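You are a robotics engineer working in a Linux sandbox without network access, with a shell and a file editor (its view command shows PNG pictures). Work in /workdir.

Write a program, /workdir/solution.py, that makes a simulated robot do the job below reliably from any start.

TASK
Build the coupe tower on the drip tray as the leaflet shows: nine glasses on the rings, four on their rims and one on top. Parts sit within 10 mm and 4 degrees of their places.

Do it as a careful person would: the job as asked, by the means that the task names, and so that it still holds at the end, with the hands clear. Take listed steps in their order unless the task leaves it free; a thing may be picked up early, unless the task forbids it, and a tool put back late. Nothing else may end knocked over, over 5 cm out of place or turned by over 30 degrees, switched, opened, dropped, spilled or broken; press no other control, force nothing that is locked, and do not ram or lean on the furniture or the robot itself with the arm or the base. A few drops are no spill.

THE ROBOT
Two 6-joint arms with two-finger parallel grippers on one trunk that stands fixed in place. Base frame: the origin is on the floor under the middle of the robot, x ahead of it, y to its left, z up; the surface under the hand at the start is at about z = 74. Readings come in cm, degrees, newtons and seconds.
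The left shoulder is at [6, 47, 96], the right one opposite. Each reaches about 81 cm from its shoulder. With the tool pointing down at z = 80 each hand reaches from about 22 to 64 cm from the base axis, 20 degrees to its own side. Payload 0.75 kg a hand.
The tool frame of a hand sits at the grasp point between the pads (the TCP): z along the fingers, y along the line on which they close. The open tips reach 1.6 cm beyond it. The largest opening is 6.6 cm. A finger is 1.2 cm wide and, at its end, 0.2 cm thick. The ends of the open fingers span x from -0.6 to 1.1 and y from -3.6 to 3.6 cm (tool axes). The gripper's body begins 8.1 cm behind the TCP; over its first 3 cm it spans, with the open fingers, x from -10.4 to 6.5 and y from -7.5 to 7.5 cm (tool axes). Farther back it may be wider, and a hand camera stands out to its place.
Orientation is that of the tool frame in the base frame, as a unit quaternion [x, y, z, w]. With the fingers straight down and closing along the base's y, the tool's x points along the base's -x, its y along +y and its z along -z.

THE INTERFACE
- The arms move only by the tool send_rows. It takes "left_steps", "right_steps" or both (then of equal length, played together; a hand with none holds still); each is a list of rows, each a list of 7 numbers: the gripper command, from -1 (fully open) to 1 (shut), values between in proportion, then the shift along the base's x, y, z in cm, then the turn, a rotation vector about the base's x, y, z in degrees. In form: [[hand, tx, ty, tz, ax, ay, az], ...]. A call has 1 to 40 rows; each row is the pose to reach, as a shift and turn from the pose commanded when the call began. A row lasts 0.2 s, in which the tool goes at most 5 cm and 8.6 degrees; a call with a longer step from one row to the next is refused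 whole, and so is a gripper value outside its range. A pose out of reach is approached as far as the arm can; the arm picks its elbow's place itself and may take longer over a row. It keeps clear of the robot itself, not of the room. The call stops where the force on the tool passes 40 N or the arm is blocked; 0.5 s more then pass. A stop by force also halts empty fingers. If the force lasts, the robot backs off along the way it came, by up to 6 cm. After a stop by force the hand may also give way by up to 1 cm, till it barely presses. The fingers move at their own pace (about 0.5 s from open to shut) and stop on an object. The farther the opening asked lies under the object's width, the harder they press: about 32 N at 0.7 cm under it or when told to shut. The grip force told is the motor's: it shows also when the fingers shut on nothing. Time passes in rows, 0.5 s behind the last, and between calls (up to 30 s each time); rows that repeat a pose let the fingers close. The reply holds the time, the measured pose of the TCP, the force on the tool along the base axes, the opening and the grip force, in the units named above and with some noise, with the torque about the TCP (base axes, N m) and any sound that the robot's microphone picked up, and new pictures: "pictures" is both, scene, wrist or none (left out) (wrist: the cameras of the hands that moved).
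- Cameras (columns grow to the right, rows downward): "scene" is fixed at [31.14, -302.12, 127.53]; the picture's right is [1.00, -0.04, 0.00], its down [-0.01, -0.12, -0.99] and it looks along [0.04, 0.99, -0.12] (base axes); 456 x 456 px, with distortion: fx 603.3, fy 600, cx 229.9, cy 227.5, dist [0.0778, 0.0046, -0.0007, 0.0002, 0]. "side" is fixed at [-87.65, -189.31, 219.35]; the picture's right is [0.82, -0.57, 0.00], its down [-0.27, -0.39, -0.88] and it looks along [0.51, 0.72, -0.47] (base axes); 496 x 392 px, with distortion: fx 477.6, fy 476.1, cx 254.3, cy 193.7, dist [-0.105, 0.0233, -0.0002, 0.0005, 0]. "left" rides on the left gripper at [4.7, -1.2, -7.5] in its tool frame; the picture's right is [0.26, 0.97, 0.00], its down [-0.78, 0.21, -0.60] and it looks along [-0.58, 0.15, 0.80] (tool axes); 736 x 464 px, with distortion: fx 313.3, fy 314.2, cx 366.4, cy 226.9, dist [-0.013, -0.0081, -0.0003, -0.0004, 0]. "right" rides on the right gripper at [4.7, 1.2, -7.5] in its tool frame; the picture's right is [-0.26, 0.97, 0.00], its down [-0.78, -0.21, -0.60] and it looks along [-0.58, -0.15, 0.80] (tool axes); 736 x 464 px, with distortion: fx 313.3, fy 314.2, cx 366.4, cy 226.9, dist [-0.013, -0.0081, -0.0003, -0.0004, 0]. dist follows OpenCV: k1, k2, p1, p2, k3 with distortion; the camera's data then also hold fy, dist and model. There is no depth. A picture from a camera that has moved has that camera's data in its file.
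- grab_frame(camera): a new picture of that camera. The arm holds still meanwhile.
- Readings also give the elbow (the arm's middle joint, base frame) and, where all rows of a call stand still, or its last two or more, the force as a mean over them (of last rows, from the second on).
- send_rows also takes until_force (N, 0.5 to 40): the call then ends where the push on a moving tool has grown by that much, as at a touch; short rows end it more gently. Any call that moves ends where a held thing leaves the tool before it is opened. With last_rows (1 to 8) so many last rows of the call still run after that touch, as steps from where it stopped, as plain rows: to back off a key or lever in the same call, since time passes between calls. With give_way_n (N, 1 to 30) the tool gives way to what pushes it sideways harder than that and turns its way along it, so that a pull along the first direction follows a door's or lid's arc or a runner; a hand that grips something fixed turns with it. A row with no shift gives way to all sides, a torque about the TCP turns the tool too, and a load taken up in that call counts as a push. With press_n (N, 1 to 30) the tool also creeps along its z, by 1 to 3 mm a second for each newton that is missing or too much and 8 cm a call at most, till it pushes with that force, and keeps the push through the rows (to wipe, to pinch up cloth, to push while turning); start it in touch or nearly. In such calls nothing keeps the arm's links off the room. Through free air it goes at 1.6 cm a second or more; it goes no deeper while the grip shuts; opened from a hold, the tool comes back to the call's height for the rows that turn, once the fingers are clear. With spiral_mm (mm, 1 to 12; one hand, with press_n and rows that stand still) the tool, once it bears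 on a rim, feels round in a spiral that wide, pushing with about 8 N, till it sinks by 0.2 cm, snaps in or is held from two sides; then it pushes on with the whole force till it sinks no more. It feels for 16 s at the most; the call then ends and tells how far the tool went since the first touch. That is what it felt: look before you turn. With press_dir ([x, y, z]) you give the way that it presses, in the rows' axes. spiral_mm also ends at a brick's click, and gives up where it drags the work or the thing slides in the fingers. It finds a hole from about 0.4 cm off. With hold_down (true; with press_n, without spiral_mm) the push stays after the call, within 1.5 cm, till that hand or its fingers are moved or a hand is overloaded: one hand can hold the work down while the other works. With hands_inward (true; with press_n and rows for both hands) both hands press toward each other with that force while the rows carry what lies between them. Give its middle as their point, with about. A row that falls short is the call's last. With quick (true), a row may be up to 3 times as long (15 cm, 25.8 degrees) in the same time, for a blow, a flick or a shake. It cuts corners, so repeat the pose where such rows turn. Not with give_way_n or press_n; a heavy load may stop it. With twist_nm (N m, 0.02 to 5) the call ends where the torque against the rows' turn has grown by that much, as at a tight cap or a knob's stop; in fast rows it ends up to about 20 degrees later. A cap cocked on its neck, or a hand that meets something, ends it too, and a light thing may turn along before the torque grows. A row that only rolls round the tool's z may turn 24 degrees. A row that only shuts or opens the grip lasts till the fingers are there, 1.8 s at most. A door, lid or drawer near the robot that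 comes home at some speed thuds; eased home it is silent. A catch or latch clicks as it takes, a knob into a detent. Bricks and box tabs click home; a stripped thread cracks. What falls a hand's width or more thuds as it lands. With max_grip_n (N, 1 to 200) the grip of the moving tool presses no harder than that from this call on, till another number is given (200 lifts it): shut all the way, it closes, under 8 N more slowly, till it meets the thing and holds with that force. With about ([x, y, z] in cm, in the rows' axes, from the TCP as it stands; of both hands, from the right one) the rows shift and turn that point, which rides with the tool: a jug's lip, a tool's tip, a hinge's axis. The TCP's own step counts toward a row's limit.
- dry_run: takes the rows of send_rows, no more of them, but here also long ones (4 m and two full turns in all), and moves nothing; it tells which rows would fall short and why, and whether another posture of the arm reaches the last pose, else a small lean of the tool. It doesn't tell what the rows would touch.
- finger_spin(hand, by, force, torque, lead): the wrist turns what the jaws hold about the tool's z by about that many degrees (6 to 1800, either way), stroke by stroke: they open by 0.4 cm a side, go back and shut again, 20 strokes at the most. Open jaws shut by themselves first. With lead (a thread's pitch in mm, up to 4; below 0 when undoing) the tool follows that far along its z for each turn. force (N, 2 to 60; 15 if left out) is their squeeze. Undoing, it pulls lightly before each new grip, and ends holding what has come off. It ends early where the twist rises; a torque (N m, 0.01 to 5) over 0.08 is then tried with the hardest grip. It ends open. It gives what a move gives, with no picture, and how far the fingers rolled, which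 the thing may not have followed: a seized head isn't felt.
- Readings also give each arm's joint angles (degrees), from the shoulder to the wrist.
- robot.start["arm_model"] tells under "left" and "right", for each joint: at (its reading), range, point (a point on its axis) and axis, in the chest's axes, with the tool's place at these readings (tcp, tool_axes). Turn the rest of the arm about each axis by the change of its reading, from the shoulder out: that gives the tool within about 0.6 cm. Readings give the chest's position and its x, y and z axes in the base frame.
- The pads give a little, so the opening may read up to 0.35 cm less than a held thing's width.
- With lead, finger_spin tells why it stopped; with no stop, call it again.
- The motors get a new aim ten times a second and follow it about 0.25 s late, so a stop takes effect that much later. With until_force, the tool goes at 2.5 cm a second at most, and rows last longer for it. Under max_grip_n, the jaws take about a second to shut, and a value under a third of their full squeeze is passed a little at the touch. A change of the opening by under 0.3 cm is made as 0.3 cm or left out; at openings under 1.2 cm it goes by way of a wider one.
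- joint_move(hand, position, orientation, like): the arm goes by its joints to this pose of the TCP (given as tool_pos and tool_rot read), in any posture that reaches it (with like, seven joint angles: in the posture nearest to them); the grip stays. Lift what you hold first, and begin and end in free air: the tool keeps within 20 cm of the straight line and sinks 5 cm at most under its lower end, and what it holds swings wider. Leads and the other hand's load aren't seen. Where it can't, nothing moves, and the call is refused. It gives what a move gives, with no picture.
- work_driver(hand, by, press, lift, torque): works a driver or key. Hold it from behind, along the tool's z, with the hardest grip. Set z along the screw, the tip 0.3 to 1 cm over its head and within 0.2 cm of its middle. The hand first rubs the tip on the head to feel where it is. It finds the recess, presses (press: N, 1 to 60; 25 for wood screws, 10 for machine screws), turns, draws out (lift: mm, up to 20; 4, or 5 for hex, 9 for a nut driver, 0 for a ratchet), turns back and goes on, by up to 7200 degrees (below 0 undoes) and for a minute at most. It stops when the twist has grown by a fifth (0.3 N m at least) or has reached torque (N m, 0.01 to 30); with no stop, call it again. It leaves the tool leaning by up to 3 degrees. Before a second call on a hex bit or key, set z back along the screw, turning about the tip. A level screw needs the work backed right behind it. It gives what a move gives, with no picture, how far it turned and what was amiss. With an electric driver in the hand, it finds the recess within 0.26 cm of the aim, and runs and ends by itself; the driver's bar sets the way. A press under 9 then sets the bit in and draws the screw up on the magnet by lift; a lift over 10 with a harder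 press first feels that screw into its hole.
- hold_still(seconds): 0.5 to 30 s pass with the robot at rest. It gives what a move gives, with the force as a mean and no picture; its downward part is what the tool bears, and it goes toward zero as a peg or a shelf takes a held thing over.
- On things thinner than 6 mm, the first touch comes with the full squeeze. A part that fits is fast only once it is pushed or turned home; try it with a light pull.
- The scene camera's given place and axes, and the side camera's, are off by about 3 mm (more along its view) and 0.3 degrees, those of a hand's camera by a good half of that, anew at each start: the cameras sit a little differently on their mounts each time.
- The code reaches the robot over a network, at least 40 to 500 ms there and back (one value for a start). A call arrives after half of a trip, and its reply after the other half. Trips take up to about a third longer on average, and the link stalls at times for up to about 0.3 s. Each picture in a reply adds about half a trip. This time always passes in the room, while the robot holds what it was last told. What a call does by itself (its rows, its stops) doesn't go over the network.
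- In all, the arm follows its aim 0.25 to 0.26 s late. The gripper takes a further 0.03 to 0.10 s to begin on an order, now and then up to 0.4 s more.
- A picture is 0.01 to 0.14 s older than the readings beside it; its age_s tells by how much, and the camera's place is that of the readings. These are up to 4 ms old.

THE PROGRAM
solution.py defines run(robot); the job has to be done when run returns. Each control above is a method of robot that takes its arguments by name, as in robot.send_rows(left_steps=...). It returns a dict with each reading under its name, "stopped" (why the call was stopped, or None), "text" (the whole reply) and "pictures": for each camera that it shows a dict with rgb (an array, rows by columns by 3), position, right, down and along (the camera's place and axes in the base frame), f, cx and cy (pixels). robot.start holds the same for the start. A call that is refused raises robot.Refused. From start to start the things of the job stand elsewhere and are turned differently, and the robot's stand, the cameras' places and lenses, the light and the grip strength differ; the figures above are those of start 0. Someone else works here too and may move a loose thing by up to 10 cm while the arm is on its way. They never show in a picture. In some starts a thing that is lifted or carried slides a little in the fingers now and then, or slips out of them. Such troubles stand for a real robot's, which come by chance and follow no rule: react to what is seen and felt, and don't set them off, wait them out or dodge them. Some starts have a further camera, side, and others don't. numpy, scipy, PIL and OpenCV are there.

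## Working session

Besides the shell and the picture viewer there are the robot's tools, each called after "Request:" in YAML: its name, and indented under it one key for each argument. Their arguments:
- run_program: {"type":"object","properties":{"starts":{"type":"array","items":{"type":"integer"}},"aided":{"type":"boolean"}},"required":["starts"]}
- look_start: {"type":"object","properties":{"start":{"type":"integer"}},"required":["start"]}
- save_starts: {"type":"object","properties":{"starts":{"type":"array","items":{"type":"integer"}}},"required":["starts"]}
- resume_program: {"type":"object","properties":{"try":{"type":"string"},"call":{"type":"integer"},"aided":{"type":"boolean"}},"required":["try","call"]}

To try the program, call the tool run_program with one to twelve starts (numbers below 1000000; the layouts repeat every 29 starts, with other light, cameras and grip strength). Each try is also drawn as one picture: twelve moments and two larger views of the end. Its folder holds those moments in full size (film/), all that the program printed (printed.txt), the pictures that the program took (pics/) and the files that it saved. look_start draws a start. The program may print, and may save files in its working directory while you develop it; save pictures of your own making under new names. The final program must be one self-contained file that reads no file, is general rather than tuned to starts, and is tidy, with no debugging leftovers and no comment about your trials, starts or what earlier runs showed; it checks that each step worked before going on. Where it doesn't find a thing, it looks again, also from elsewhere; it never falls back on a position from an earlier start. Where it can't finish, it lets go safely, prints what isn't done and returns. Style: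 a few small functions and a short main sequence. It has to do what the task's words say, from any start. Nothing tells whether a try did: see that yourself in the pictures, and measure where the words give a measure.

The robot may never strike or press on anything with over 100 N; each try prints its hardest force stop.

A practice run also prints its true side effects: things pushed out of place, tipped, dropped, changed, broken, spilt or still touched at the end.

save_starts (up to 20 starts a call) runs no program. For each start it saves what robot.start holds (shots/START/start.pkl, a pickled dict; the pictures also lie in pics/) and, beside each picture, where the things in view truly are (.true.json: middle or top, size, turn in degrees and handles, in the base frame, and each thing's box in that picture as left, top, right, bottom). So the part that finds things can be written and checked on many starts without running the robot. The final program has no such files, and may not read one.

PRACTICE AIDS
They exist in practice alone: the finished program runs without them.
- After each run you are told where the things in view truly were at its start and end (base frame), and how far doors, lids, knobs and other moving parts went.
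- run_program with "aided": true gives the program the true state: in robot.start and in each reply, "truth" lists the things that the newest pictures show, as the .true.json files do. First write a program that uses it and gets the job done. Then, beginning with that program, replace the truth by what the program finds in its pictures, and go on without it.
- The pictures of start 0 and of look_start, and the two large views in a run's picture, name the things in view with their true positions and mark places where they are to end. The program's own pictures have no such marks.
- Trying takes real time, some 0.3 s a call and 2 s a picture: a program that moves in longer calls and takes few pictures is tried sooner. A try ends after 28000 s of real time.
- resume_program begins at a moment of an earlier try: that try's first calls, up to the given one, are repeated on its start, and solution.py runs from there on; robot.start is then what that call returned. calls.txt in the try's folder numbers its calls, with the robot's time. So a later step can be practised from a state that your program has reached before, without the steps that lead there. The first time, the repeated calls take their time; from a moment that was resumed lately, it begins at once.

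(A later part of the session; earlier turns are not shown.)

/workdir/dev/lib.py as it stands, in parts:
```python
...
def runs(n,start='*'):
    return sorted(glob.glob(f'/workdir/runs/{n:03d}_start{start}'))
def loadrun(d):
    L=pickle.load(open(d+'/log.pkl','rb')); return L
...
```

```bash
cd /workdir; cat src/40_arm.py src/50_survey.py
```

```text
# ---------------------------------------------------------------- the arms

# Expected size of an arm's errors: joint offsets, shoulder shift, camera shift and turn, sag, stand tilt.
ERROR_SPREAD = np.r_[np.full(6, 3 * DEG), 3, 3, 1.5, np.full(3, 0.15), np.full(3, 0.25 * DEG),
                     np.full(3, 0.5 * DEG), np.full(2, 0.2 * DEG)]
# Half the lag that friction leaves between each joint and its command.
USUAL_PLAY = np.array([0.15, 1.15, 0.42, 0.25, 0.15, 0.2]) * DEG


def joint_errors(q, errors):
    """What has to be added to the joints' readings: fixed offsets and the sag under the arm's weight."""
    fore = np.sin(q[..., 1] + q[..., 2])
    loads = [0 * fore, np.sin(q[..., 1]) + 0.6 * fore, fore, 0 * fore, np.sin(q[..., 1] + q[..., 2] + q[..., 4]), 0 * fore]
    return errors[:6] + np.stack(loads, -1) * [0, errors[15], errors[16], 0, errors[17], 0]


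class Arm:
    """One arm, moved in true coordinates: its errors and its joints' friction are allowed for."""

    def __init__(self, robot, name):
        self.robot, self.name = robot, name
        self.side = 1 if name == 'left' else -1
        self.shoulder = np.array(robot.start['arm_model'][name]['point'][1]) + np.round(robot.start['chest position'], 1)
        self.errors, self.sightings = np.zeros(len(ERROR_SPREAD)), []
        self.take(robot.start)
        position, axes = self.read_pose
        camera, camera_axes = self.camera_as_read(robot.start['pictures'][name])
        self.mount = axes.T @ (camera - position), axes.T @ camera_axes
        self.opening = FULL_OPENING
        self.play = np.stack([np.zeros(6), USUAL_PLAY], 1)
        self.play_cov = np.array([np.diag([0.3 * DEG, 0.4 * b]) ** 2 for b in USUAL_PLAY])
        self.command, self.slack = self.q, np.zeros(6)

    def take(self, reply):
        self.read_pose = (np.array(reply[self.name + '_tool_pos']),
                          Rotation.from_quat(reply[self.name + '_tool_rot']).as_matrix())
        self.q = inverse(self.read_pose[0] - self.shoulder, self.read_pose[1])
        self.width = reply[self.name + '_width']

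    @staticmethod
    def camera_as_read(picture):
        axes = np.column_stack([picture['right'], picture['down'], picture['along']])
        return np.array(picture['position'], float), Rotation.from_matrix(axes).as_matrix()

    def tool(self, q=None, errors=None):
        """The true pose of the tool at these joint readings."""
        q, errors = self.q if q is None else q, self.errors if errors is None else errors
        position, axes = forward(q + joint_errors(q, errors))
        stand = turn([*errors[18:20], 0])
        return self.shoulder + errors[6:9] + position @ stand.T, stand @ axes

    def camera(self, q, errors):
        position, axes = self.tool(q, errors)
        return position + axes @ (self.mount[0] + errors[9:12]), axes @ turn(errors[12:15]) @ self.mount[1]

    def joints(self, position, axes):
        """The joint readings at which the tool truly has this pose."""
        stand = turn([*self.errors[18:20], 0])
        q = inverse((position - self.shoulder - self.errors[6:9]) @ stand, stand.T @ axes, 12 * DEG)
        return q - joint_errors(q - self.errors[:6], self.errors)

    def look(self):
        picture = self.robot.grab_frame(camera=self.name)['pictures'][self.name]
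        camera, camera_axes = self.camera_as_read(picture)
        axes = camera_axes @ self.mount[1].T
        q = inverse(camera - axes @ self.mount[0] - self.shoulder, axes)
        return View(picture, q, self.camera(q, self.errors), self.tool(q), self.width)

    def calibrate(self, view, seen, information, tray):
        """Takes in a view in which the tray, whose pose is known, was seen at another."""
        blur = np.diag(np.r_[np.full(3, 0.03), np.full(3, 0.06 * DEG)] ** 2)
        weight = np.linalg.cholesky(np.linalg.inv(np.linalg.inv(information) + blur)).T
        self.sightings.append((view.q, view.axes.T @ (seen[0] - view.position), view.axes.T @ seen[1], *tray, weight))
        q, local, local_axes, middles, tray_axes, weights = map(np.array, zip(*self.sightings))

        def misses(errors):
            position, axes = self.camera(q, errors)
            miss = np.c_[position + apply(axes, local) - middles, turn_between(axes @ local_axes, tray_axes)]
            return np.r_[apply(weights, miss).ravel(), errors / ERROR_SPREAD]

        self.errors = least_squares(misses, self.errors, x_scale=ERROR_SPREAD, loss='soft_l1', f_scale=3).x

    def resync(self):
        """Makes the commanded pose known by commanding the present one outright."""
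        position, axes = self.read_pose
        self.command, self.slack = self.q, np.zeros(6)
        try:
            self.take(self.robot.joint_move(hand=self.name, position=position.tolist(),
                                            orientation=Rotation.from_matrix(axes).as_quat().tolist()))
        except self.robot.Refused:
            self.play_cov[:, 0, 0] += DEG ** 2

    def send(self, commands):
        """Plays joint commands as rows, one each."""
        position, axes = forward(self.command)
        positions, all_axes = forward(np.array(commands))
        rows = np.c_[np.full(len(commands), 1 - 2 * self.opening / FULL_OPENING), positions - position,
                     turn_between(all_axes, axes) / DEG]
        reply = self.robot.send_rows(**{self.name + '_steps': rows.tolist()})
        self.command = commands[-1]
        self.take(reply)
        if reply['stopped']:
            self.resync()
            raise Trouble(f'the {self.name} arm stopped: {reply["stopped"]}')

    def follow(self, path, pace=3.0):
        """Goes through joint postures at pace cm a row, each command leading its joint by the play."""
        start, commands = self.q, [self.command]
        for old, new in zip([self.q, *path], path):
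            count = row_count(old, new, pace)
            for q in np.linspace(old, new, count + 1)[1:]:
                self.slack = np.clip(self.slack + (new - old) / count / (0.1 * DEG), -1, 1)
                command = q + self.play[:, 0] + self.play[:, 1] * self.slack
                commands += list(np.linspace(commands[-1], command, row_count(commands[-1], command, 4.4) + 1)[1:])
        commands = commands[1:] + commands[-1:]
        for first in range(0, len(commands), 40):
            self.send(commands[first:first + 40])
        self.learn_play(np.abs(self.q - start).max())

    def learn_play(self, travel):
        """A small Kalman filter for each joint: command - reading = offset + play * slack."""
        for i, (slack, cov) in enumerate(zip(self.slack, self.play_cov)):
            cov += np.diag([0.03 * DEG + 0.01 * travel, USUAL_PLAY[i] * (0.02 + 0.1 * travel)]) ** 2
            h = np.array([1, slack])
            gain = cov @ h / (h @ cov @ h + (0.06 * DEG) ** 2)
            self.play[i] += gain * (self.command[i] - self.q[i] - h @ self.play[i])
            cov -= np.outer(gain, h @ cov)
        self.play[:, 1] = np.clip(self.play[:, 1], 0.3 * USUAL_PLAY, 2 * USUAL_PLAY)

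    def line(self, position, axes, pace=2.0):
        """Moves the tool straight to a pose."""
        start, start_axes = self.tool()
        shares = np.linspace(0, 1, 2 + int(length(position - start) / 2))[1:, None]
        self.follow(self.joints(start + shares * (position - start),
                                turn(shares * turn_between(axes, start_axes)) @ start_axes), pace)

    @property
    def holds(self):
        return self.opening == 0 and self.width > 0.1

    def fingers(self, opening):
        self.opening = opening
        self.send([self.command] * 3)


def row_count(q0, q1, pace):
    """How many rows a move between two postures takes at pace cm and 1.7 * pace degrees a row."""
    positions, axes = forward(np.linspace(q0, q1, 5))
    longest = max(length(np.diff(positions, axis=0)).max(), length(turn_between(axes[1:], axes[:-1])).max() / DEG / 1.7)
    return max(1, int(np.ceil(4 * longest / pace)))


# ---------------------------------------------------------------- looking round

def posture_to_see(arm, point, height, swing=0.0, roll=0.0, lean=0.0):
    """A posture whose camera, about height above a point, has it in the part clear of the fingers."""
    toward = point - arm.shoulder
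    heading = np.arctan2(toward[1], toward[0]) + swing
    leans, pulls = (a.ravel() for a in np.meshgrid(np.arange(-20, 51, 5) * DEG, np.arange(0, 21, 2.0)))
    axes = about_z(heading) @ about_y(np.pi - leans) @ about_z(roll)
    ray = axes @ arm.mount[1] @ unit(np.array([0, -0.33, 1]))
    position = point + ray * height / ray[:, 2:] - axes @ arm.mount[0] - pulls[:, None] * unit(toward * [1, 1, 0])
    q = arm.joints(position, axes)
    cost = np.abs(leans - lean) / DEG + 3 * pulls + 50 * np.maximum(10 - joint_margin(q) / DEG, 0)
    return q[cost.argmin()]


def park(arm):
    """Draws the arm back, high over its own side of the table."""
    arm.follow([np.array([-15 * arm.side, -2, 88, 0, 85, 0]) * DEG], 4.0)


def find_tray(arm, around):
    """Looks about a point till the rings are seen; returns the tray's middle and axes."""
    for x, y in ((0, 0), (10, 0), (-10, 0), (0, 18), (0, -18), (15, 15), (15, -15)):
        spot = around + [x, y, 0]
        for _ in range(3):
            arm.follow([posture_to_see(arm, spot, 32, lean=10 * DEG)], 4.0)
            view = arm.look()
            middle, axes, _, shares = fit_tray(view, *search_tray(view, spot, 22))
            spot = np.array([*middle[:2], MAT_Z])
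            if (shares > 0.4).sum() >= 7:
                return spot, about_z(np.arctan2(axes[1, 0], axes[0, 0]))
            if shares.mean() < 0.25:
                break
    raise Trouble('the drip tray was not found')


def tray_stays(arm, table):
    """Says whether the tray is still where it was; if not, its new place is taken."""
    middle, axes = find_tray(arm, table.tray[0])
    if length(middle - table.tray[0]) < 0.5 and length(turn_between(axes, table.tray[1])) < 2 * DEG:
        return True
    table.tray, table.tower = (middle, axes), {}
    return False


def calibrate(arm, table):
    """Views the empty tray from many postures, from which the arm learns its errors; says whether it did."""
    views = [(32, 0, 0, 10), (28, 20, 50, 15), (23, -15, 95, 25), (32, 10, 130, 10), (23, 25, 80, 35),
             (25, -25, 20, 30), (23, 10, -40, 10), (34, -20, -90, 25), (24, 15, -100, 30), (26, 0, -80, 10)]
    for height, swing, roll, lean in views:
        arm.follow([posture_to_see(arm, table.tray[0], height, swing * DEG, roll * DEG, lean * DEG)], 4.0)
        view = arm.look()
        guess = search_tray(view, table.tray[0], 3.5) if len(arm.sightings) < 3 else table.tray
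        middle, axes, information, shares = fit_tray(view, *guess)
        if shares.sum() > 3:
            arm.calibrate(view, (middle, axes), information, table.tray)
    done = len(arm.sightings) >= 6 and tray_stays(arm, table)
    park(arm)
    return done
```

```bash
cd /workdir; cat src/60_plan.py src/70_build.py
```

```text
# ---------------------------------------------------------------- planning

# The leaflet's order, as row (far first), column and layer.
STEPS = [(row, column, 0) for row in (1, 0, -1) for column in (0, 1, -1)]
STEPS += [(row, column, 1) for row in (0.5, -0.5) for column in (0.5, -0.5)] + [(0, 0, 2)]
PITCH = RING_PITCH + 0.2                   # leaves a little more air between the bowls
CARRY_Z = MAT_Z + 2 * HEIGHT + 2.5         # a carried rim: its foot clears the coupes that stand
PINCH_OPENING = 2.3


class Table:
    """What stands where: the tray (middle, axes), the spare coupes' rims and, by step, those in the tower."""

    def __init__(self):
        self.tray, self.spare, self.tower = None, [], {}

    def place(self, step, pitch=PITCH):
        row, column, layer = STEPS[step]
        return self.tray[0] + self.tray[1] @ [row * pitch, column * pitch, (layer + 1) * HEIGHT]

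    def from_tray(self, points):
        return (points - self.tray[0]) @ self.tray[1]

    def rims_but(self, point):
        rims = self.spare + [rim.middle for rim in self.tower.values()]
        return np.array([rim for rim in rims if length(rim - point) > 4]).reshape(-1, 3)

    def sits_well(self, step, strictly):
        """Whether a step's coupe is within the task's limits or, strictly, also leaves its neighbours room."""
        rim = self.tower.get(step)
        if rim is None or strictly and length((rim.middle - self.place(step))[:2]) > 0.42:
            return False
        return length(rim.middle - self.place(step, RING_PITCH)) < 0.9 and rim.tilt < 4 * DEG


class Grip:
    """The tool's pose against an upright coupe, measured from the middle of its rim."""

    def __init__(self, offset, axes):
        self.offset, self.axes = offset, axes

    def pose(self, rim, yaw, back=0.0):
        spin = about_z(yaw)
        return rim + apply(spin, self.offset - np.multiply.outer(back, self.axes[:, 2])), spin @ self.axes


def pinch(arm, lean):
    """One finger inside the bowl's wall and one outside, leaning along the rim."""
    out, slope = np.array([0.0, -arm.side, 0.0]), WALL_SLOPE * np.cos(lean) ** 2
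    down = -UP * np.cos(slope) - out * np.sin(slope)
    y = -arm.side * (out * np.cos(slope) - UP * np.sin(slope))
    z = down * np.cos(lean) - np.array([np.sin(lean), 0, 0])
    axes = np.column_stack([np.cross(y, z), y, z])
    return Grip(out * WALL_RADIUS + down * 0.7 - axes @ [0.2, 0, 0.9], axes)


def hand_points():
    """Points on the hand (tool frame) and the room that each should keep."""
    fingers = np.vstack([np.linspace(FINGER[0], FINGER[1], 6), FINGER[2:4]]).reshape(-1, 3) + [0, PINCH_OPENING / 2, 0]
    rail = [[x, y, -8.1] for x in (-3, 3) for y in (2.5, 5, 7.5)]
    cameras = [[x, y, z] for x, z in ((-6, -8.1), (-8.9, -8.1), (-10.4, -9.5), (-10.4, -13), (6.5, -8.1), (5.3, -6.8)) for y in (0, 2.3)]
    wrist = [[x, 3.5, z] for x in (-4, 4) for z in (-14, -19, -24)]
    half = np.vstack([fingers, rail, cameras, wrist])
    points = np.vstack([half, half * [1, -1, 1]])
    return points, np.clip(1.0 - 0.2 * points[:, 2], 1.0, 2.5)


HAND_POINTS, HAND_ROOM = hand_points()


def awkwardness(arm, table, rim, position, axes):
    """What speaks against tool poses at the coupe with this rim: joint limits, other coupes, the leaflet."""
    margin = joint_margin(arm.joints(position, axes)) / DEG
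    cost = np.maximum(12 - margin, 0) ** 2 / 10 + 1000 * (margin < 0)
    points = position[..., None, :] + HAND_POINTS @ np.swapaxes(axes, -1, -2)
    others = table.rims_but(rim)
    others = others[length(others[:, None, :2] - position.reshape(-1, 3)[:, :2]).min(1, initial=99) < 24]
    apart = points[..., None, :] - others
    gap = np.hypot(np.maximum(length(apart[..., :2]) - BOWL_RADIUS, 0), np.maximum(apart[..., 2], 0)).min(-1, initial=9)
    squeeze = np.maximum(1 - gap / HAND_ROOM, 0).max(-1)
    cost += 60 * squeeze ** 2 + 1000 * (squeeze > 0.8)
    local, own = table.from_tray(points), table.from_tray(rim)
    into_leaflet = np.minimum(np.minimum(local[..., 0] - 13 - 0.15 * local[..., 2], 29 - local[..., 2]),
                              min(abs(own[1]), 40) - np.abs(local[..., 1]) if own[0] > 13 else 9)
    return cost + np.maximum(into_leaflet, 0).max(-1) ** 2 / 2


class Move:
    """One coupe's way from where it stands to its place, with the handiest turn of the hand at both ends."""

    def __init__(self, arm, table, step, rim, lean):
        self.arm, self.table, self.rim, self.grip = arm, table, rim, pinch(arm, lean)
        self.place = table.place(step)
        self.free_side = table.tray[1] @ unit(np.array([-1, np.sign(STEPS[step][1]) or arm.side, 0]))
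        self.is_nudge = length(rim - self.place) < 3
        self.carry_z = max(CARRY_Z, self.place[2] + 3)
        self.yaw, self.cost = self.best_yaw(rim, rim + UP * (1 if self.is_nudge else CARRY_Z - rim[2]))

    def best_yaw(self, rim, above):
        """The yaw at which the hand can best go in and out at a rim, and hold the coupe above it."""
        toward = rim - self.arm.shoulder
        yaws = np.arctan2(toward[1], toward[0]) + np.arange(-140, 141, 7)[:, None] * DEG
        rims, backs = np.array([rim, rim, rim, rim, above]), np.array([0, 2, 5, 9, 0])
        costs = awkwardness(self.arm, self.table, rim, *self.grip.pose(rims, yaws, backs)).max(1)
        costs = ndimage.uniform_filter1d(np.minimum(costs, 30), 3) / 2 + costs + np.linspace(-1, 1, len(costs)) ** 2
        return yaws[costs.argmin(), 0], costs.min()

    def gate(self, z):
        """A point in front of the leaflet, on the way from the coupe to the shoulder."""
        toward = (self.arm.shoulder - self.rim) * [1, 1, 0]
        return np.array([*self.rim[:2], z]) + toward * max(self.rim[0] - self.table.tray[0][0] - 2, 0) / -toward[0]

    def route(self):
        """Rims and yaws from above the coupe's spot to beside its place, and what speaks against them."""
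        if self.is_nudge:
            return self.place[None] + UP, np.array([self.yaw]), 0
        entry = np.array([*(self.place + 4 * self.free_side)[:2], self.carry_z])
        yaw, cost = self.best_yaw(self.place, entry)
        corners = [[*self.rim[:2], CARRY_Z, self.yaw], [*self.gate(self.carry_z), self.yaw], [*entry, yaw],
                   [*(self.place + 1.2 * self.free_side + 3 * UP), yaw]]
        path = np.vstack([corners[0]] + [np.linspace(a, b, 2 + int(length(np.subtract(b, a) * [1, 1, 1, 20]) / 3))[1:]
                                         for a, b in zip(corners, corners[1:])])
        poses = self.grip.pose(path[:, :3], path[:, 3])
        q = self.arm.joints(*poses)
        cost += np.maximum(12 - joint_margin(q).min() / DEG, 0) ** 2 / 20 + 1000 * (joint_margin(q).min() < -3 * DEG)
        return path[:, :3], path[:, 3], cost + 1000 * (np.abs(np.diff(q, axis=0)).max() > 50 * DEG)


def plan(arms, table, step, rims):
    """The handiest move of one of these coupes to a step's place. Each arm serves its own side if it can."""
    row, column, layer = STEPS[step]
    nearer = 1 if table.tray[0][1] > 0 else -1
    side = np.sign(column) or (nearer if row == 1 or layer == 2 else -nearer)
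    in_the_way = [rim for rim in rims if np.abs(table.from_tray(rim)[:2]).max() < RING_PITCH + 2 * BOWL_RADIUS]
    if in_the_way:
        rims = [min(in_the_way, key=lambda rim: length(rim - table.place(step)))]
    best = (900, None)
    for arm in sorted(arms, key=lambda arm: arm.side != side):
        for rim in rims:
            aside = table.from_tray(rim)[1] * arm.side
            ease = min(abs(aside) - 16, 3 * (60 - length((rim - arm.shoulder)[:2])))
            rank = 100 * (arm.side != side) + 100 * (aside < -10) + ease / 2
            for lean in (0, -12, 12, -22, 22, -30, -37, -44, -51, -58):
                if rank + (lean / 16) ** 2 < best[0]:
                    move = Move(arm, table, step, rim, lean * DEG)
                    cost = rank + (lean / 16) ** 2 + move.cost
                    cost += move.route()[2] if cost < best[0] else 0
                    if cost < best[0]:
                        best = (cost, move)
    if best[1] is None:
        raise Trouble('no coupe can be brought to the next place')
    return best[1]

# ---------------------------------------------------------------- taking stock

def look_at(arm, point, height, roll=0):
    arm.follow([posture_to_see(arm, point, height, roll=roll * arm.side * DEG)], 4.0)
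    return arm.look()


def survey(arms, table, roll=0):
    """Looks over the table, from more and more places, till all the coupes are accounted for."""
    usual = [(-8, 24), (8, 24), (22, 28), (18, 42), (4, 40), (-10, 40)]
    further = [(8, 6), (-6, 6), (-20, 4), (-18, 20), (0, 18), (14, 18), (14, 34), (30, 38), (10, 52), (-4, 52), (-18, 36), (0, 32)]
    rims = []
    for spots, more_roll in ((usual, 0), (further, 0), (usual + further, 50)):
        for arm in arms:
            for x, y in spots:
                view = look_at(arm, table.tray[0] + [x, y * arm.side, HEIGHT], 28, roll + more_roll)
                rims += search_rims(view, TABLE_Z + HEIGHT)
            park(arm)
        known = [rim.middle for rim in table.tower.values()]
        for rim in sorted(rims, key=lambda rim: -rim.traced):
            if all(length((rim.middle - other)[:2]) > 5 for other in known):
                known.append(rim.middle)
        table.spare = known[len(table.tower):len(STEPS)]
        if len(known) >= len(STEPS):
            return
    raise Trouble(f'only {len(known)} coupes were found standing')


def inspect(arm, table, last):
    """Measures the coupe just set down, and any of its layer that has stirred; says whether all are there."""
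    steps = [last] + [step for step in table.tower if step != last and STEPS[step][2] == STEPS[last][2]]
    before = {step: table.tower.pop(step, None) for step in steps}
    for roll, target in product((0, 50, -50), steps):
        if target not in table.tower:
            view = look_at(arm, table.place(target), 22, roll)
            rim = best_rim(view, table.place(target), spread=LOOSE)
            if rim.found and rim.in_view > 0.7 and abs(rim.middle[2] - table.place(target)[2]) < 1:
                table.tower[target] = rim
            for step in set(steps[1:]) - set(table.tower):
                rim = fit_rim(view, before[step].middle)
                if rim.found and length(rim.middle - before[step].middle) < 0.3:
                    table.tower[step] = before[step]
    park(arm)
    return all(step in table.tower for step in steps)


# ---------------------------------------------------------------- moving a coupe

def pick_up(move):
    """Closes in on the coupe by sight and pinches its wall."""
    arm = move.arm
    arm.fingers(PINCH_OPENING)
    arm.follow([arm.joints(*move.grip.pose(move.gate(max(move.rim[2], CARRY_Z - 7)), move.yaw, 9))], 4.0)
    for back in (9, 4, 2.2, 0.7, 0):
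        arm.line(*move.grip.pose(move.rim, move.yaw, back), 3.0 if back > 3 else 1.0)
        if back != 0.7:
            rim = best_rim(arm.look(), move.rim)
            if not rim.found or length(rim.middle - move.rim) > (1.5 if back else 0.6):
                raise Trouble('a coupe is not where it was')
            move.rim = rim.middle
    arm.fingers(0)
    if not arm.holds:
        raise Trouble('the fingers shut on nothing')


def measure_grip(move, is_new=False):
    """Sees how the coupe sits in the fingers just now."""
    view = move.arm.look()
    position, axes = view.tool
    glass = axes @ move.grip.axes.T
    middle = position - glass @ move.grip.offset
    held, slid = fit_rim(view, middle, glass, HELD_FAST), best_rim(view, middle, glass, SLID)
    rim = slid if is_new or slid.traced > held.traced + 0.08 else held
    if rim.found:
        move.grip = Grip(rim.axes.T @ (position - rim.middle), rim.axes.T @ axes)
    elif not move.arm.holds:
        raise Trouble('the coupe has left the fingers')


def carry(move):
    """Lifts the coupe and brings it to just above its place; returns the hand's yaw there."""
    arm = move.arm
    position, axes = arm.tool()
    arm.line(position + UP * (0.8 if move.is_nudge else 2), axes, 1.0)
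    measure_grip(move, is_new=True)
    if not move.is_nudge:
        arm.line(*move.grip.pose(np.array([*move.rim[:2], CARRY_Z]), move.yaw))
        measure_grip(move)
    rims, yaws, _ = move.route()
    arm.follow(arm.joints(*move.grip.pose(rims, yaws)))
    return yaws[-1]


def lower(move, place, yaw):
    """Eases the coupe down, coming in from the free side, till its foot touches."""
    for height in (1.2, 0.4, -0.1):
        measure_grip(move)
        move.arm.line(*move.grip.pose(place + UP * height + move.free_side * 0.35 * max(height, 0), yaw), 0.8)
    measure_grip(move)
    position, axes = move.grip.pose(place - 0.1 * UP, yaw)
    if length(position - move.arm.tool()[0]) > 0.4:
        move.arm.line(position, axes, 0.8)


def let_go(arm):
    """Opens the fingers and draws them out along their length."""
    arm.fingers(PINCH_OPENING)
    position, axes = arm.tool()
    for back, pace in ((1.0, 0.8), (3, 1.0), (9, 3.0)):
        arm.line(position - back * axes[:, 2], axes, pace)


def take_back(move):
    """Retraces the route with a coupe that is still held, and lowers it where it stood."""
    arm = move.arm
    path = arm.joints(*move.grip.pose(*move.route()[:2]))
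    arm.follow(path[length(path - arm.q).argmin()::-1])
    arm.line(*move.grip.pose(move.rim + UP * (1 if move.is_nudge else 3), move.yaw))
    lower(move, move.rim, move.yaw)


def bring(move):
    """Makes one move; says whether it went through. Either way it ends with an empty hand."""
    try:
        pick_up(move)
        lower(move, move.place, carry(move))
        return True
    except Trouble as trouble:
        print(f'Trying again: {trouble}.')
        for _ in range(3):
            with suppress(Trouble):
                if move.arm.holds:
                    take_back(move)
                break
        return False
    finally:
        let_go(move.arm)


# ---------------------------------------------------------------- the job

def prepare(arms, table):
    """Gets the hands up, finds the tray and calibrates both arms on it."""
    for arm in arms:
        arm.resync()
        position, axes = arm.tool()
        arm.line(np.maximum(position, [-np.inf, -np.inf, 102]), axes, 3.0)
        park(arm)
    for _ in range(3):
        for arm in arms:
            arm.errors, arm.sightings = 0 * arm.errors, []
        table.tray = find_tray(arms[0], np.array([45, 0, MAT_Z]))
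        if all(calibrate(arm, table) for arm in arms):
            return
    raise Trouble('the arms could not be calibrated on the rings')


def build(arms, table):
    """Fills the places in the leaflet's order, and resets any coupe that does not sit well."""
    tries, step = [0] * len(STEPS), 0
    while wrong := [s for s in range(len(STEPS)) if not table.sits_well(s, strictly=s == step and tries[s] < 3)]:
        step = wrong[0]
        if tries[step] == 6:
            raise Trouble(f'coupe {step + 1} could not be set in its place')
        tries[step] += 1
        move = plan(arms, table, step, [table.tower[step].middle] if step in table.tower else table.spare)
        went_well = bring(move)
        table.spare = [rim for rim in table.spare if length(rim - move.rim) > 4]
        if not went_well:
            park(move.arm)
        if step == 0 and len(table.tower) < 2:
            went_well &= tray_stays(move.arm, table)
        if not (inspect(move.arm, table, step) and went_well):
            survey(arms, table, roll=-20 * (tries[step] - 1) % 60)


def run(robot):
    arms, table = [Arm(robot, 'left'), Arm(robot, 'right')], Table()
    try:
        prepare(arms, table)
        survey(arms, table)
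        build(arms, table)
        print('The tower stands.')
    except (Trouble, robot.Refused) as trouble:
        print(f'Not done: {trouble}. {len(table.tower)} of {len(STEPS)} coupes are in the tower.')
        for arm in arms:
            with suppress(Trouble, robot.Refused):
                let_go(arm)
                park(arm)
```

```bash
cd /workdir; cat dev/build.sh dev/harness.py dev/mock.py dev/lib.py; ls runs | tail -20
```

```text
#!/bin/bash
cd /workdir; cat src/*.py dev/harness.py > solution.py; python3 -c "import ast;ast.parse(open('solution.py').read())"; wc -l solution.py

# ---- dev harness
import pickle, time
LOG = []
def note(kind, **k):
    LOG.append(dict(kind=kind, **k))
class Spy:
    def __init__(s, robot):
        s._r = robot; s.start = robot.start; s.Refused = robot.Refused; s.n = 0; s.truth = {}; s.clock = 0
    def __getattr__(s, name):
        f = getattr(s._r, name)
        def call(**k):
            r = f(**k); s.n += 1; s.last = r; s.clock = r.get('clock', s.clock)
            return r
        return call
_look, _follow, _fingers = Arm.look, Arm.follow, Arm.fingers
def _caller():
    import sys
    f = sys._getframe(2); out = []
    while f and len(out) < 3:
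        out.append(f.f_code.co_name); f = f.f_back
    return out
def look(s):
    v = _look(s); r = s.robot.last; pic = dict(r['pictures'][s.name])
    pic['rgb'] = cv2.imencode('.png', pic['rgb'])[1]
    v.index = len(LOG)
    note('look', arm=s.name, n=s.robot.n, pic=pic, q=v.q, camera=(v.position, v.axes), tool=v.tool, width=s.width, truth=r.get('truth'), errors=s.errors.copy(), mount=s.mount, shoulder=s.shoulder, by=_caller(), clock=s.robot.clock)
    return v
def follow(s, path, *a, **k):
    q0 = s.q; play = s.play.copy(); c0 = s.command
    try:
        return _follow(s, path, *a, **k)
    finally:
        note('move', arm=s.name, n=s.robot.n, q0=q0, c0=c0, path=np.array(path), q=s.q, command=s.command, slack=s.slack, play=play, err=s.tool()[0] - s.tool(path[-1])[0], tool=s.tool(), width=s.width, text=s.robot.last['text'], stopped=s.robot.last['stopped'], by=_caller(), clock=s.robot.clock)
def fingers(s, *a, **k):
    try:
        return _fingers(s, *a, **k)
    finally:
        note('fingers', arm=s.name, n=s.robot.n, q=s.q, tool=s.tool(), width=s.width, text=s.robot.last['text'], by=_caller(), clock=s.robot.clock)
Arm.look, Arm.follow, Arm.fingers = look, follow, fingers
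_run = run
def run(robot):
    t = time.process_time()
    try:
        _run(Spy(robot))
    finally:
        score(robot)
        note('end', cpu=time.process_time() - t, start={k: v for k, v in robot.start.items() if k != 'pictures'})
        pickle.dump(LOG, open('log.pkl', 'wb'))
_find_tray, _plan, _measure, _inspect, _survey = find_tray, plan, measure_grip, inspect, survey
def find_tray(*a):
    i = len(LOG); t = _find_tray(*a); note('tray', tray=t)
    if len(LOG) - i > 3: print('tray looks', (len(LOG) - i) // 2)
    return t
def plan(arms, table, step, rims):
    m = _plan(arms, table, step, rims)
    note('plan', step=step, arm=m.arm.name, rim=m.rim, yaw=m.yaw, grip=(m.grip.offset, m.grip.axes), cost=m.cost, place=m.place, nudge=m.is_nudge)
    if m.is_nudge: print('nudge', step, (m.rim - m.place).round(2))
    return m
def measure_grip(move, is_new=False):
    old = move.grip; i = len(LOG)
    try:
        _measure(move, is_new)
    finally:
        new = move.grip
        note('held', look=i, old=(old.offset, old.axes), grip=(new.offset, new.axes), found=new is not old)
        foot = lambda g: g.axes.T @ (-UP * HEIGHT - g.offset)
        if new is old: print('unseen in hand, call', move.arm.robot.n)
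        elif not is_new and length(foot(new) - foot(old)) > 0.3: print('slid', move.arm.robot.n, (foot(new) - foot(old)).round(2))
def inspect(arm, table, last):
    r = _inspect(arm, table, last)
    note('inspect', step=last, ok=r, tower={s: v.__dict__ for s, v in table.tower.items()})
    return r
def survey(arms, table, **k):
    i = len(LOG)
    try:
        _survey(arms, table, **k)
    finally:
        note('survey', spare=list(table.spare)); print('survey', sum(l['kind'] == 'look' for l in LOG[i:]), 'views', len(table.spare), 'spare')

def score(robot):
    T = robot.grab_frame(camera='scene').get('truth')
    if not T: return
    trays = [t for l in LOG if l['kind'] == 'look' and l['truth'] for t in l['truth'] if t['name'] == 'drip tray']
    C = [t for t in T if t['name'] == 'coupe']; note('final', truth=T)
    if not trays or not C: return
    c = np.array(trays[-1]['centre'][:2] + [74.45]); R = about_z((trays[-1]['yaw'] + 90) * DEG)
    P = np.array([c + R @ [r * 7.7, k * 7.7, l * 8.9 + 4.45] for r, k, l in STEPS])
    e = length(P[:, None] - np.array([t['centre'] for t in C])).min(1)
    print('SCORE', len(C), 'worst', e.max().round(2), 'tilt', max(t['tilt'] for t in C), 'tray', trays[-1]['centre'])
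# kinematic dry run of the planner and all motions on the 29 layouts, with true obstacles
import json,glob,sys,time,pickle
src=''.join(open(f).read() for f in sorted(glob.glob('/workdir/src/*.py')))
exec(compile(src,'src','exec'))
np.set_printoptions(precision=1,suppress=True,linewidth=220)
def note(*a,**k): pass
def layout(s):
    T={}
    for f in glob.glob(f'/workdir/shots/{s}/pics/*.true.json'):
        for t in json.load(open(f))['things']: T[(t['name'],tuple(t['centre']))]=t
    T=list(T.values())
    tr=[t for t in T if t['name']=='drip tray']; tray=np.array((tr[0]['centre'][:2] if tr else [48.5,7])+[MAT_Z])
    lf=[t for t in T if t['name'].startswith('tower')]
    lf=(np.array(lf[0]['centre']),(lf[0]['yaw']+90)*DEG) if lf else (np.array([tray[0]+27,tray[1],87.3]),0)
    return tray,lf,[np.array(t['centre'][:2]+[82.9]) for t in T if t['name']=='coupe'],pickle.load(open(f'/workdir/shots/{s}/start.pkl','rb'))
def leaf_gap(P,lf):
    l=(P-[*lf[0][:2],74])@about_z(lf[1]); x,y,z=l.T
    def seg(a,b):
        a,b=np.array(a),np.array(b); p=np.c_[x,z]; t=np.clip((p-a)@(b-a)/((b-a)@(b-a)),0,1); return length(p-a-t[:,None]*(b-a))
    d=np.minimum(seg((-9.65,0),(LT,26.5)),seg((9.65,0),(LT,26.5)))
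    d[(z<26.5)&(x>-9.65+(LT+9.65)*z/26.5)&(x<9.65+(LT-9.65)*z/26.5)]=0
    return np.hypot(d,np.maximum(abs(y)-21,0)).min()
LT=2.0
def cyl_gap(P,rims):
    if not len(rims): return 99
    a=P[:,None]-np.array(rims); r=length(a[...,:2]); z=a[...,2]
    return np.hypot(np.maximum(r-3.7,0),np.maximum(z,0)).min()
class R:
    Refused=Exception
class MArm(Arm):
    def resync(s): pass
    def fingers(s,o):
        s.opening=o; s.width=max(o,.35); W=s.W; p,a=s.tool()
        if o==0:
            i=int(length(np.array(W['g'])-p).argmin()); g=W['g'].pop(i); W['held']=(a.T@(g-p),a.T)
        elif W['held'] is not None:
            W['g'].append(p+a@W['held'][0]); W['held']=None
    def follow(s,path,pace=3):
        W=s.W; by=sys._getframe(1); by=by.f_back if by.f_code.co_name in('line',) else by; name=by.f_code.co_name
        if name in('look_at','park'): name+='<'+by.f_back.f_code.co_name
        for old,new in zip([s.q,*path],path):
            n=row_count(old,new,2.0); W['rows']+=row_count(old,new,pace)
            for q in np.linspace(old,new,n+1)[1:]:
                p,a=s.tool(q); H=HAND_POINTS.copy(); f=H[:,2]>-6.7; H[f,1]+=np.sign(H[f,1])*(s.opening-PINCH_OPENING)/2
                wr=p-a[:,2]*20; el=s.shoulder+(about_z(q[0])@about_y(q[1]))[:,2]*UPPER_ARM
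                P=np.vstack([p+H@a.T,np.linspace(wr,el,8)-UP*4])
                G=W['g']; near=[g for g in G if not(name in('pick_up','let_go','put_down') and length(np.cross(g-p,a[:,2]))<4.6 and (g-p)@a[:,2]>-1.5)]
                def rec(k,v):
                    if v<W['min'].get(k,(99,))[0]: W['min'][k]=(round(float(v),1),name,len([g for g in G if abs(g[:2]-W['tray'][:2]).max()<10]))
                rec('tip',cyl_gap(P[:len(H)][f],near)); rec('body',cyl_gap(np.vstack([P[:len(H)][~f],P[len(H):]]),G)); rec('leaf',leaf_gap(P,W['lf'])); rec('joint',joint_margin(q)/DEG if name not in('rise','park<run') or W['n'] else 99)
                if W['held'] is not None:
                    g=p+a@W['held'][0]; Q=np.vstack([g+circle(16)*3.7,g+circle(16)*3-UP*8.9]); rec('gleaf',leaf_gap(Q,W['lf']))
                    if length(g-W['place'])>3.2: rec('glass',cyl_gap(Q,G))
        s.q=path[-1]
    def look(s):
        v=R(); v.tool=s.tool(); v.index=0; v.arm=s; return v
def best_rim(view,middle,axes=np.eye(3),*a,**k): return Rim(middle,axes,1,1)
fit_rim=best_rim
def search_rims(view,z,*a): return [Rim(g,np.eye(3),1,1) for g in view.arm.W['g'] if abs(g[2]-z)<1]
def calibrate_mock(arm,tray):
    for height, swing, roll, lean in [(32, 0, 0, 10), (28, 20, 50, 15), (23, -15, 95, 25), (32, 10, 130, 10), (23, 25, 80, 35), (25, -25, 20, 30),(23, 10, -40, 10), (34, -20, -90, 25), (24, 15, -100, 30), (26, 0, -80, 10)]:
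        arm.follow([posture_to_see(arm, tray[0], height, swing * DEG, roll * DEG, lean * DEG)], 4.0)
def sim(s,verbose=False):
    tray,lf,G,st=layout(s); r=R(); r.start=st
    W=dict(g=list(G),held=None,lf=lf,min={},rows=0,tray=tray,n=0)
    arms=[MArm(r,n) for n in('left','right')]
    for a in arms: a.W=W; p,ax=a.tool(); a.line(np.maximum(p,[-999,-999,102]),ax); park(a)
    W['n']=1
    t=Table(); t.tray=(tray,np.eye(3))
    for a in arms: calibrate_mock(a,t.tray); park(a)
    survey(arms,t); out=[]; t0=time.time()
    for step in range(len(G)):
        m=plan(arms,t,step,t.spare); W['place']=m.place
        lean=np.arcsin(-m.grip.axes[0,2])/DEG; out.append(f"{m.arm.name[0]}{lean:.0f}:{m.cost:.0f}+{m.route()[2]:.0f}")
        pick_up(m); lower(m,m.place,carry(m)); let_go(m.arm)
        t.spare=[g for g in t.spare if length(g-m.rim)>4]; t.tower[step]=Rim(m.place,np.eye(3),1,1)
        look_at(m.arm,m.place,22); park(m.arm)
    print(s,len(G),W['rows'],round(time.time()-t0),' '.join(out)); print('   ',W['min'],flush=True)
if __name__=='__main__':
    for s in map(int,sys.argv[1:]):
        try: sim(s)
        except Trouble as e: print(s,'TROUBLE',e)
import sys,glob,pickle; sys.path.insert(0,'/workdir/dev')
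src=''.join(open(f).read() for f in sorted(glob.glob('/workdir/src/*.py')))
exec(compile(src,'src','exec'))
from cam import show
np.set_printoptions(precision=2,suppress=True,linewidth=220)
def runs(n,start='*'):
    return sorted(glob.glob(f'/workdir/runs/{n:03d}_start{start}'))
def loadrun(d):
    L=pickle.load(open(d+'/log.pkl','rb')); return L
def rgb_of(l): return cv2.imdecode(l['pic']['rgb'],-1)
def view_of(l):
    pic=dict(l['pic']); pic['rgb']=rgb_of(l)
    v=View(pic,l['q'],l['camera'],l['tool'],l['width']); v.rgb=pic['rgb']; return v
def to_world(L):
    tr=[l for l in L if l['kind']=='tray'][0]['tray']
    t=[t for l in L if l['kind']=='look' and l['truth'] for t in l['truth'] if t['name']=='drip tray']
    if t: c=np.array(t[0]['centre'][:2]+[MAT_Z])
    else: c=np.array([min((38.5,43.5,48.5,53.5),key=lambda x:abs(x-tr[0][0])),min((-3,2,7),key=lambda y:abs(y-tr[0][1])),MAT_Z])
    return lambda p: tr[0]+tr[1]@(np.array(p)-c)
def draw_rim(im,v,middle,axes,col,k=1):
    P=v.pixels(middle+(circle(40)*BAND_RADIUS-UP*BAND_DROP)@axes.T)
    for p in P:
        if abs(p).max()<3000: cv2.circle(im,tuple(((p*k+(k-1)/2)*16).astype(int)),16,col,-1,cv2.LINE_AA,4)
def draw_mask(im,v):
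    cs,_=cv2.findContours((v.free<.5).astype(np.uint8),cv2.RETR_LIST,cv2.CHAIN_APPROX_NONE); cv2.drawContours(im,cs,-1,(0,255,255),1)
011_start40
011_start5
011_start51
011_start7
011_start8
012_start23
012_start25
013_start13
013_start14
013_start15
013_start16
013_start17
013_start18
013_start20
013_start21
013_start24
013_start26
013_start27
013_start9
014_start9
```

```bash
cd /workdir; cat dev/e7.py; cat dev/t15.py; cat runs/014*/printed.txt | head -40
```

```text
def _run(robot):
    arm = Arm(robot, 'right'); other = Arm(robot, 'left')
    for a in (arm, other):
        a.resync(); p, ax = a.tool(); a.line(np.maximum(p, [-999, -999, 102]), ax, 3.0); park(a)
    arm.fingers(PINCH_OPENING)
    out = []
    def blocked(a, pos, axes):
        p0, a0 = forward(a.command); p0 = p0 + a.shoulder
        mid = np.array([32, pos[1], pos[2]])
        rows = [[1 - 2 * a.opening / FULL_OPENING, *(p - p0), *(turn_between(axes, a0) / DEG)] for p in (mid, pos)]
        return robot.dry_run(**{a.name + '_steps': rows})['text']
    print(blocked(arm, np.array([10, -20, 84.]), about_y(np.pi)))
    for a in (arm, other):
      for y in ((-5, -20, -32) if a is arm else (20,)):
        for z in (80, 84, 88, 92, 96, 100):
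            line = []
            for yaw in (0, 90, -90):
                axes = about_z(yaw * DEG) @ about_y(np.pi)
                lo, hi = 4, 30
                for _ in range(6):
                    m = (lo + hi) / 2
                    if 'body' in blocked(a, np.array([m, y, z * 1.]), axes): lo = m
                    else: hi = m
                line.append(round(hi, 1))
            print(a.name, y, z, line)
from lib import *
import sys
L=loadrun(runs(int(sys.argv[1]),sys.argv[2])[0]); W=to_world(L); a,b=int(sys.argv[3]),int(sys.argv[4])
p=None
for i,l in enumerate(L):
    if l['kind']=='plan': p=l
    n=l.get('n',None)
    if n is not None: cur=n
    if not a<=cur<=b: continue
    if l['kind']=='plan': print('plan',l['step'],l['arm'],l['rim'],'yaw',round(l['yaw']/DEG),'lean',round(np.arcsin(-l['grip'][1][0,2])/DEG))
    if l['kind']=='move': print(' move',n,round(l['clock'],1),l['by'][:2],l['tool'][0],'err',l['err'],l['width'],l['stopped'] or '')
    if l['kind']=='fingers': print(' fingers',n,round(l['clock'],1),l['width'],l['tool'][0])
    if l['kind']=='look' and l['by'][0] in('pick_up','measure_grip'):
        pos,ax=l['tool']; t=min([t for t in l['truth'] if t['name']=='coupe'],key=lambda t:length(W(t['centre'])-pos+UP*4))
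        print('   look',i,l['by'][0],'truth',W(t['centre']),t['tilt'],'in tool',ax.T@(W(t['centre'])-pos))
    if l['kind']=='held':
        off,g=l['grip']; print('      believed centre in tool',g.T@(-off-UP*4.45),'axis',g.T@UP,l['found'])
    if l['kind']=='inspect': print('inspect',l['step'],l['ok'])
right hand would fall short: row 2 (row 2: the arm would meet the robot's body; short by 8.9 cm and 0.0 degrees; no clear posture reaches the last pose from here)
right -5 80 [19.4, 21.5, 21.5]
right -5 84 [18.6, 19.4, 19.4]
right -5 88 [4.4, 4.4, 4.4]
right -5 92 [4.4, 4.4, 4.4]
right -5 96 [4.4, 4.4, 4.4]
right -5 100 [4.4, 4.4, 4.4]
right -20 80 [19.4, 21.5, 21.5]
right -20 84 [18.6, 19.4, 19.4]
right -20 88 [4.4, 4.4, 4.4]
right -20 92 [4.4, 4.4, 4.4]
right -20 96 [4.4, 4.4, 4.4]
right -20 100 [4.4, 4.4, 4.4]
right -32 80 [19.4, 21.5, 21.5]
right -32 84 [18.6, 19.4, 19.4]
right -32 88 [4.4, 4.4, 4.4]
right -32 92 [4.4, 4.4, 4.4]
right -32 96 [4.4, 4.4, 4.4]
right -32 100 [4.4, 4.4, 4.4]
left 20 80 [19.4, 23.1, 23.5]
left 20 84 [18.6, 21.9, 21.5]
left 20 88 [4.4, 4.4, 4.4]
left 20 92 [4.4, 4.4, 4.4]
left 20 96 [4.4, 4.4, 4.4]
left 20 100 [4.4, 4.4, 4.4]
```

```bash
cd /workdir/dev; cat > t18.py <<'EOF'
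from lib import *
import sys,re
seen=set()
for r in (9,10,11,13):
  for d in runs(r):
    L=loadrun(d)
    for l in L:
        if l['kind'] in('move','fingers'):
            t=l['text']
            first=t.split('\n')[0]
            key=re.sub(r'[-\d.]+','#',first)[:160]
            if key not in seen:
                seen.add(key); print(d[-12:],l['n'],l['by'],repr(t[:420]),'| stopped',l.get('stopped'))
EOF
python3 t18.py | cut -c1-700
```

```text
/009_start22 2 ['park', 'run', 'run'] 'clock: 3.4\nleft_tool_pos: [36.88, 38.64, 108.03]\nleft_tool_rot: [0.13, 0.989, -0.009, 0.064]\nleft_wrist_force: [-5.8, 2.7, -3.6]\nleft_wrist_torque: [0.06, 0.21, -0.02]\nleft_width: 6.6\nleft_gripper_force: 0.0\nleft_joint angles: [15.1, -12.3, 0.0, 99.9, 0.1, 85.0, 0.0]\nleft_elbow: [5.51, 47.1, 126.59]\nright_tool_pos: [37.42, -18.7, 97.47]\nright_tool_rot: [0.0, 1.0, -0.003, -0.003]\nright_wrist_force: [-1.0, -1.3, -0.3]\n' | stopped None
```

```bash
cd /workdir/dev; cat > t18.py <<'EOF'
from lib import *
import sys,re
seen=set()
for r in (9,10,11,13):
  for d in runs(r):
    L=loadrun(d)
    for l in L:
        if l['kind'] in('move','fingers'):
            for line in l['text'].split('\n'):
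                key=re.sub(r'[-\d.]+','#',line)[:200]
                if key not in seen:
                    seen.add(key); print(d[-12:],l['n'],l['by'][:2],repr(line[:420]),'| stopped',l.get('stopped'))
EOF
python3 t18.py | cut -c1-600
```

```text
/009_start22 2 ['park', 'run'] 'clock: 3.4' | stopped None
/009_start22 2 ['park', 'run'] 'left_tool_pos: [36.88, 38.64, 108.03]' | stopped None
/009_start22 2 ['park', 'run'] 'left_tool_rot: [0.13, 0.989, -0.009, 0.064]' | stopped None
/009_start22 2 ['park', 'run'] 'left_wrist_force: [-5.8, 2.7, -3.6]' | stopped None
/009_start22 2 ['park', 'run'] 'left_wrist_torque: [0.06, 0.21, -0.02]' | stopped None
/009_start22 2 ['park', 'run'] 'left_width: 6.6' | stopped None
/009_start22 2 ['park', 'run'] 'left_gripper_force: 0.0' | stopped None
/009_start22 2 ['park', 'run'] 'left_joint angles: [15.1, -12.3, 0.0, 99.9, 0.1, 85.0, 0.0]' | stopped None
/009_start22 2 ['park', 'run'] 'left_elbow: [5.51, 47.1, 126.59]' | stopped None
/009_start22 2 ['park', 'run'] 'right_tool_pos: [37.42, -18.7, 97.47]' | stopped None
/009_start22 2 ['park', 'run'] 'right_tool_rot: [0.0, 1.0, -0.003, -0.003]' | stopped None
/009_start22 2 ['park', 'run'] 'right_wrist_force: [-1.0, -1.3, -0.3]' | stopped None
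/009_start22 2 ['park', 'run'] 'right_wrist_torque: [0.04, -0.11, -0.03]' | stopped None
/009_start22 2 ['park', 'run'] 'right_width: 6.6' | stopped None
/009_start22 2 ['park', 'run'] 'right_gripper_force: 0.1' | stopped None
/009_start22 2 ['park', 'run'] 'right_joint angles: [42.0, 14.2, 0.0, 87.7, 0.0, 78.8, 42.0]' | stopped None
/009_start22 2 ['park', 'run'] 'right_elbow: [15.8, -38.22, 123.61]' | stopped None
/009_start22 2 ['park', 'run'] "left joints allow a turn about the tool's z of: [170.0, -170.0]" | stopped None
/009_start22 2 ['park', 'run'] 'chest position: [-0.01, 0.01, 95.98]' | stopped None
/009_start22 2 ['park', 'run'] 'chest axes: [[1.0, 0.0, 0.0], [0.0, 1.0, 0.0], [0.0, 0.0, 1.0]]' | stopped None
/009_start22 4 ['line', 'rise'] "right joints allow a turn about the tool's z of: [130.0, -210.0]" | stopped None
/009_start22 76 ['pick_up', 'run'] 'left_mean force: [1.52, -1.15, -2.25]' | stopped None
/009_start22 76 ['pick_up', 'run'] 'right_mean force: [2.81, 1.37, -2.8]' | stopped None
/013_start20 265 ['line', 'pick_up'] "left hand out of reach, approached as far as the arm can: row 2 (row 2: the arm would meet the robot's body; short by 0.4 cm and 0.0 degrees)" | stopped None
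s/013_start9 87 ['line', 'pick_up'] "right hand out of reach, approached as far as the arm can: row 2 (row 2: the arm would meet the robot's body; short by 0.7 cm and 0.0 degrees)" | stopped None
s/013_start9 258 ['look_at', 'inspect'] 'right hand out of reach, approached as far as the arm can: row 6 (row 6: the arm is stretched; short by 0.5 cm and 3.0 degrees)' | stopped None
s/013_start9 396 ['look_at', 'survey'] 'stops so far: 1' | stopped stopped in row 5 (left hand): the arm was blocked (hand on the other arm); the commanded pose is now the measured one
s/013_start9 396 ['look_at', 'survey'] 'stopped in row 5 (left hand): the arm was blocked (hand on the other arm); the commanded pose is now the measured one' | stopped stopped in row 5 (left hand): the arm was blocked (hand on the other arm); the commanded pose is now the measured one
s/013_start9 398 ['line', 'let_go'] 'left hand out of reach, approached as far as the arm can: row 1 (row 1: the arm would meet the other arm; short by 0.5 cm and 0.0 degrees)' | stopped None
```

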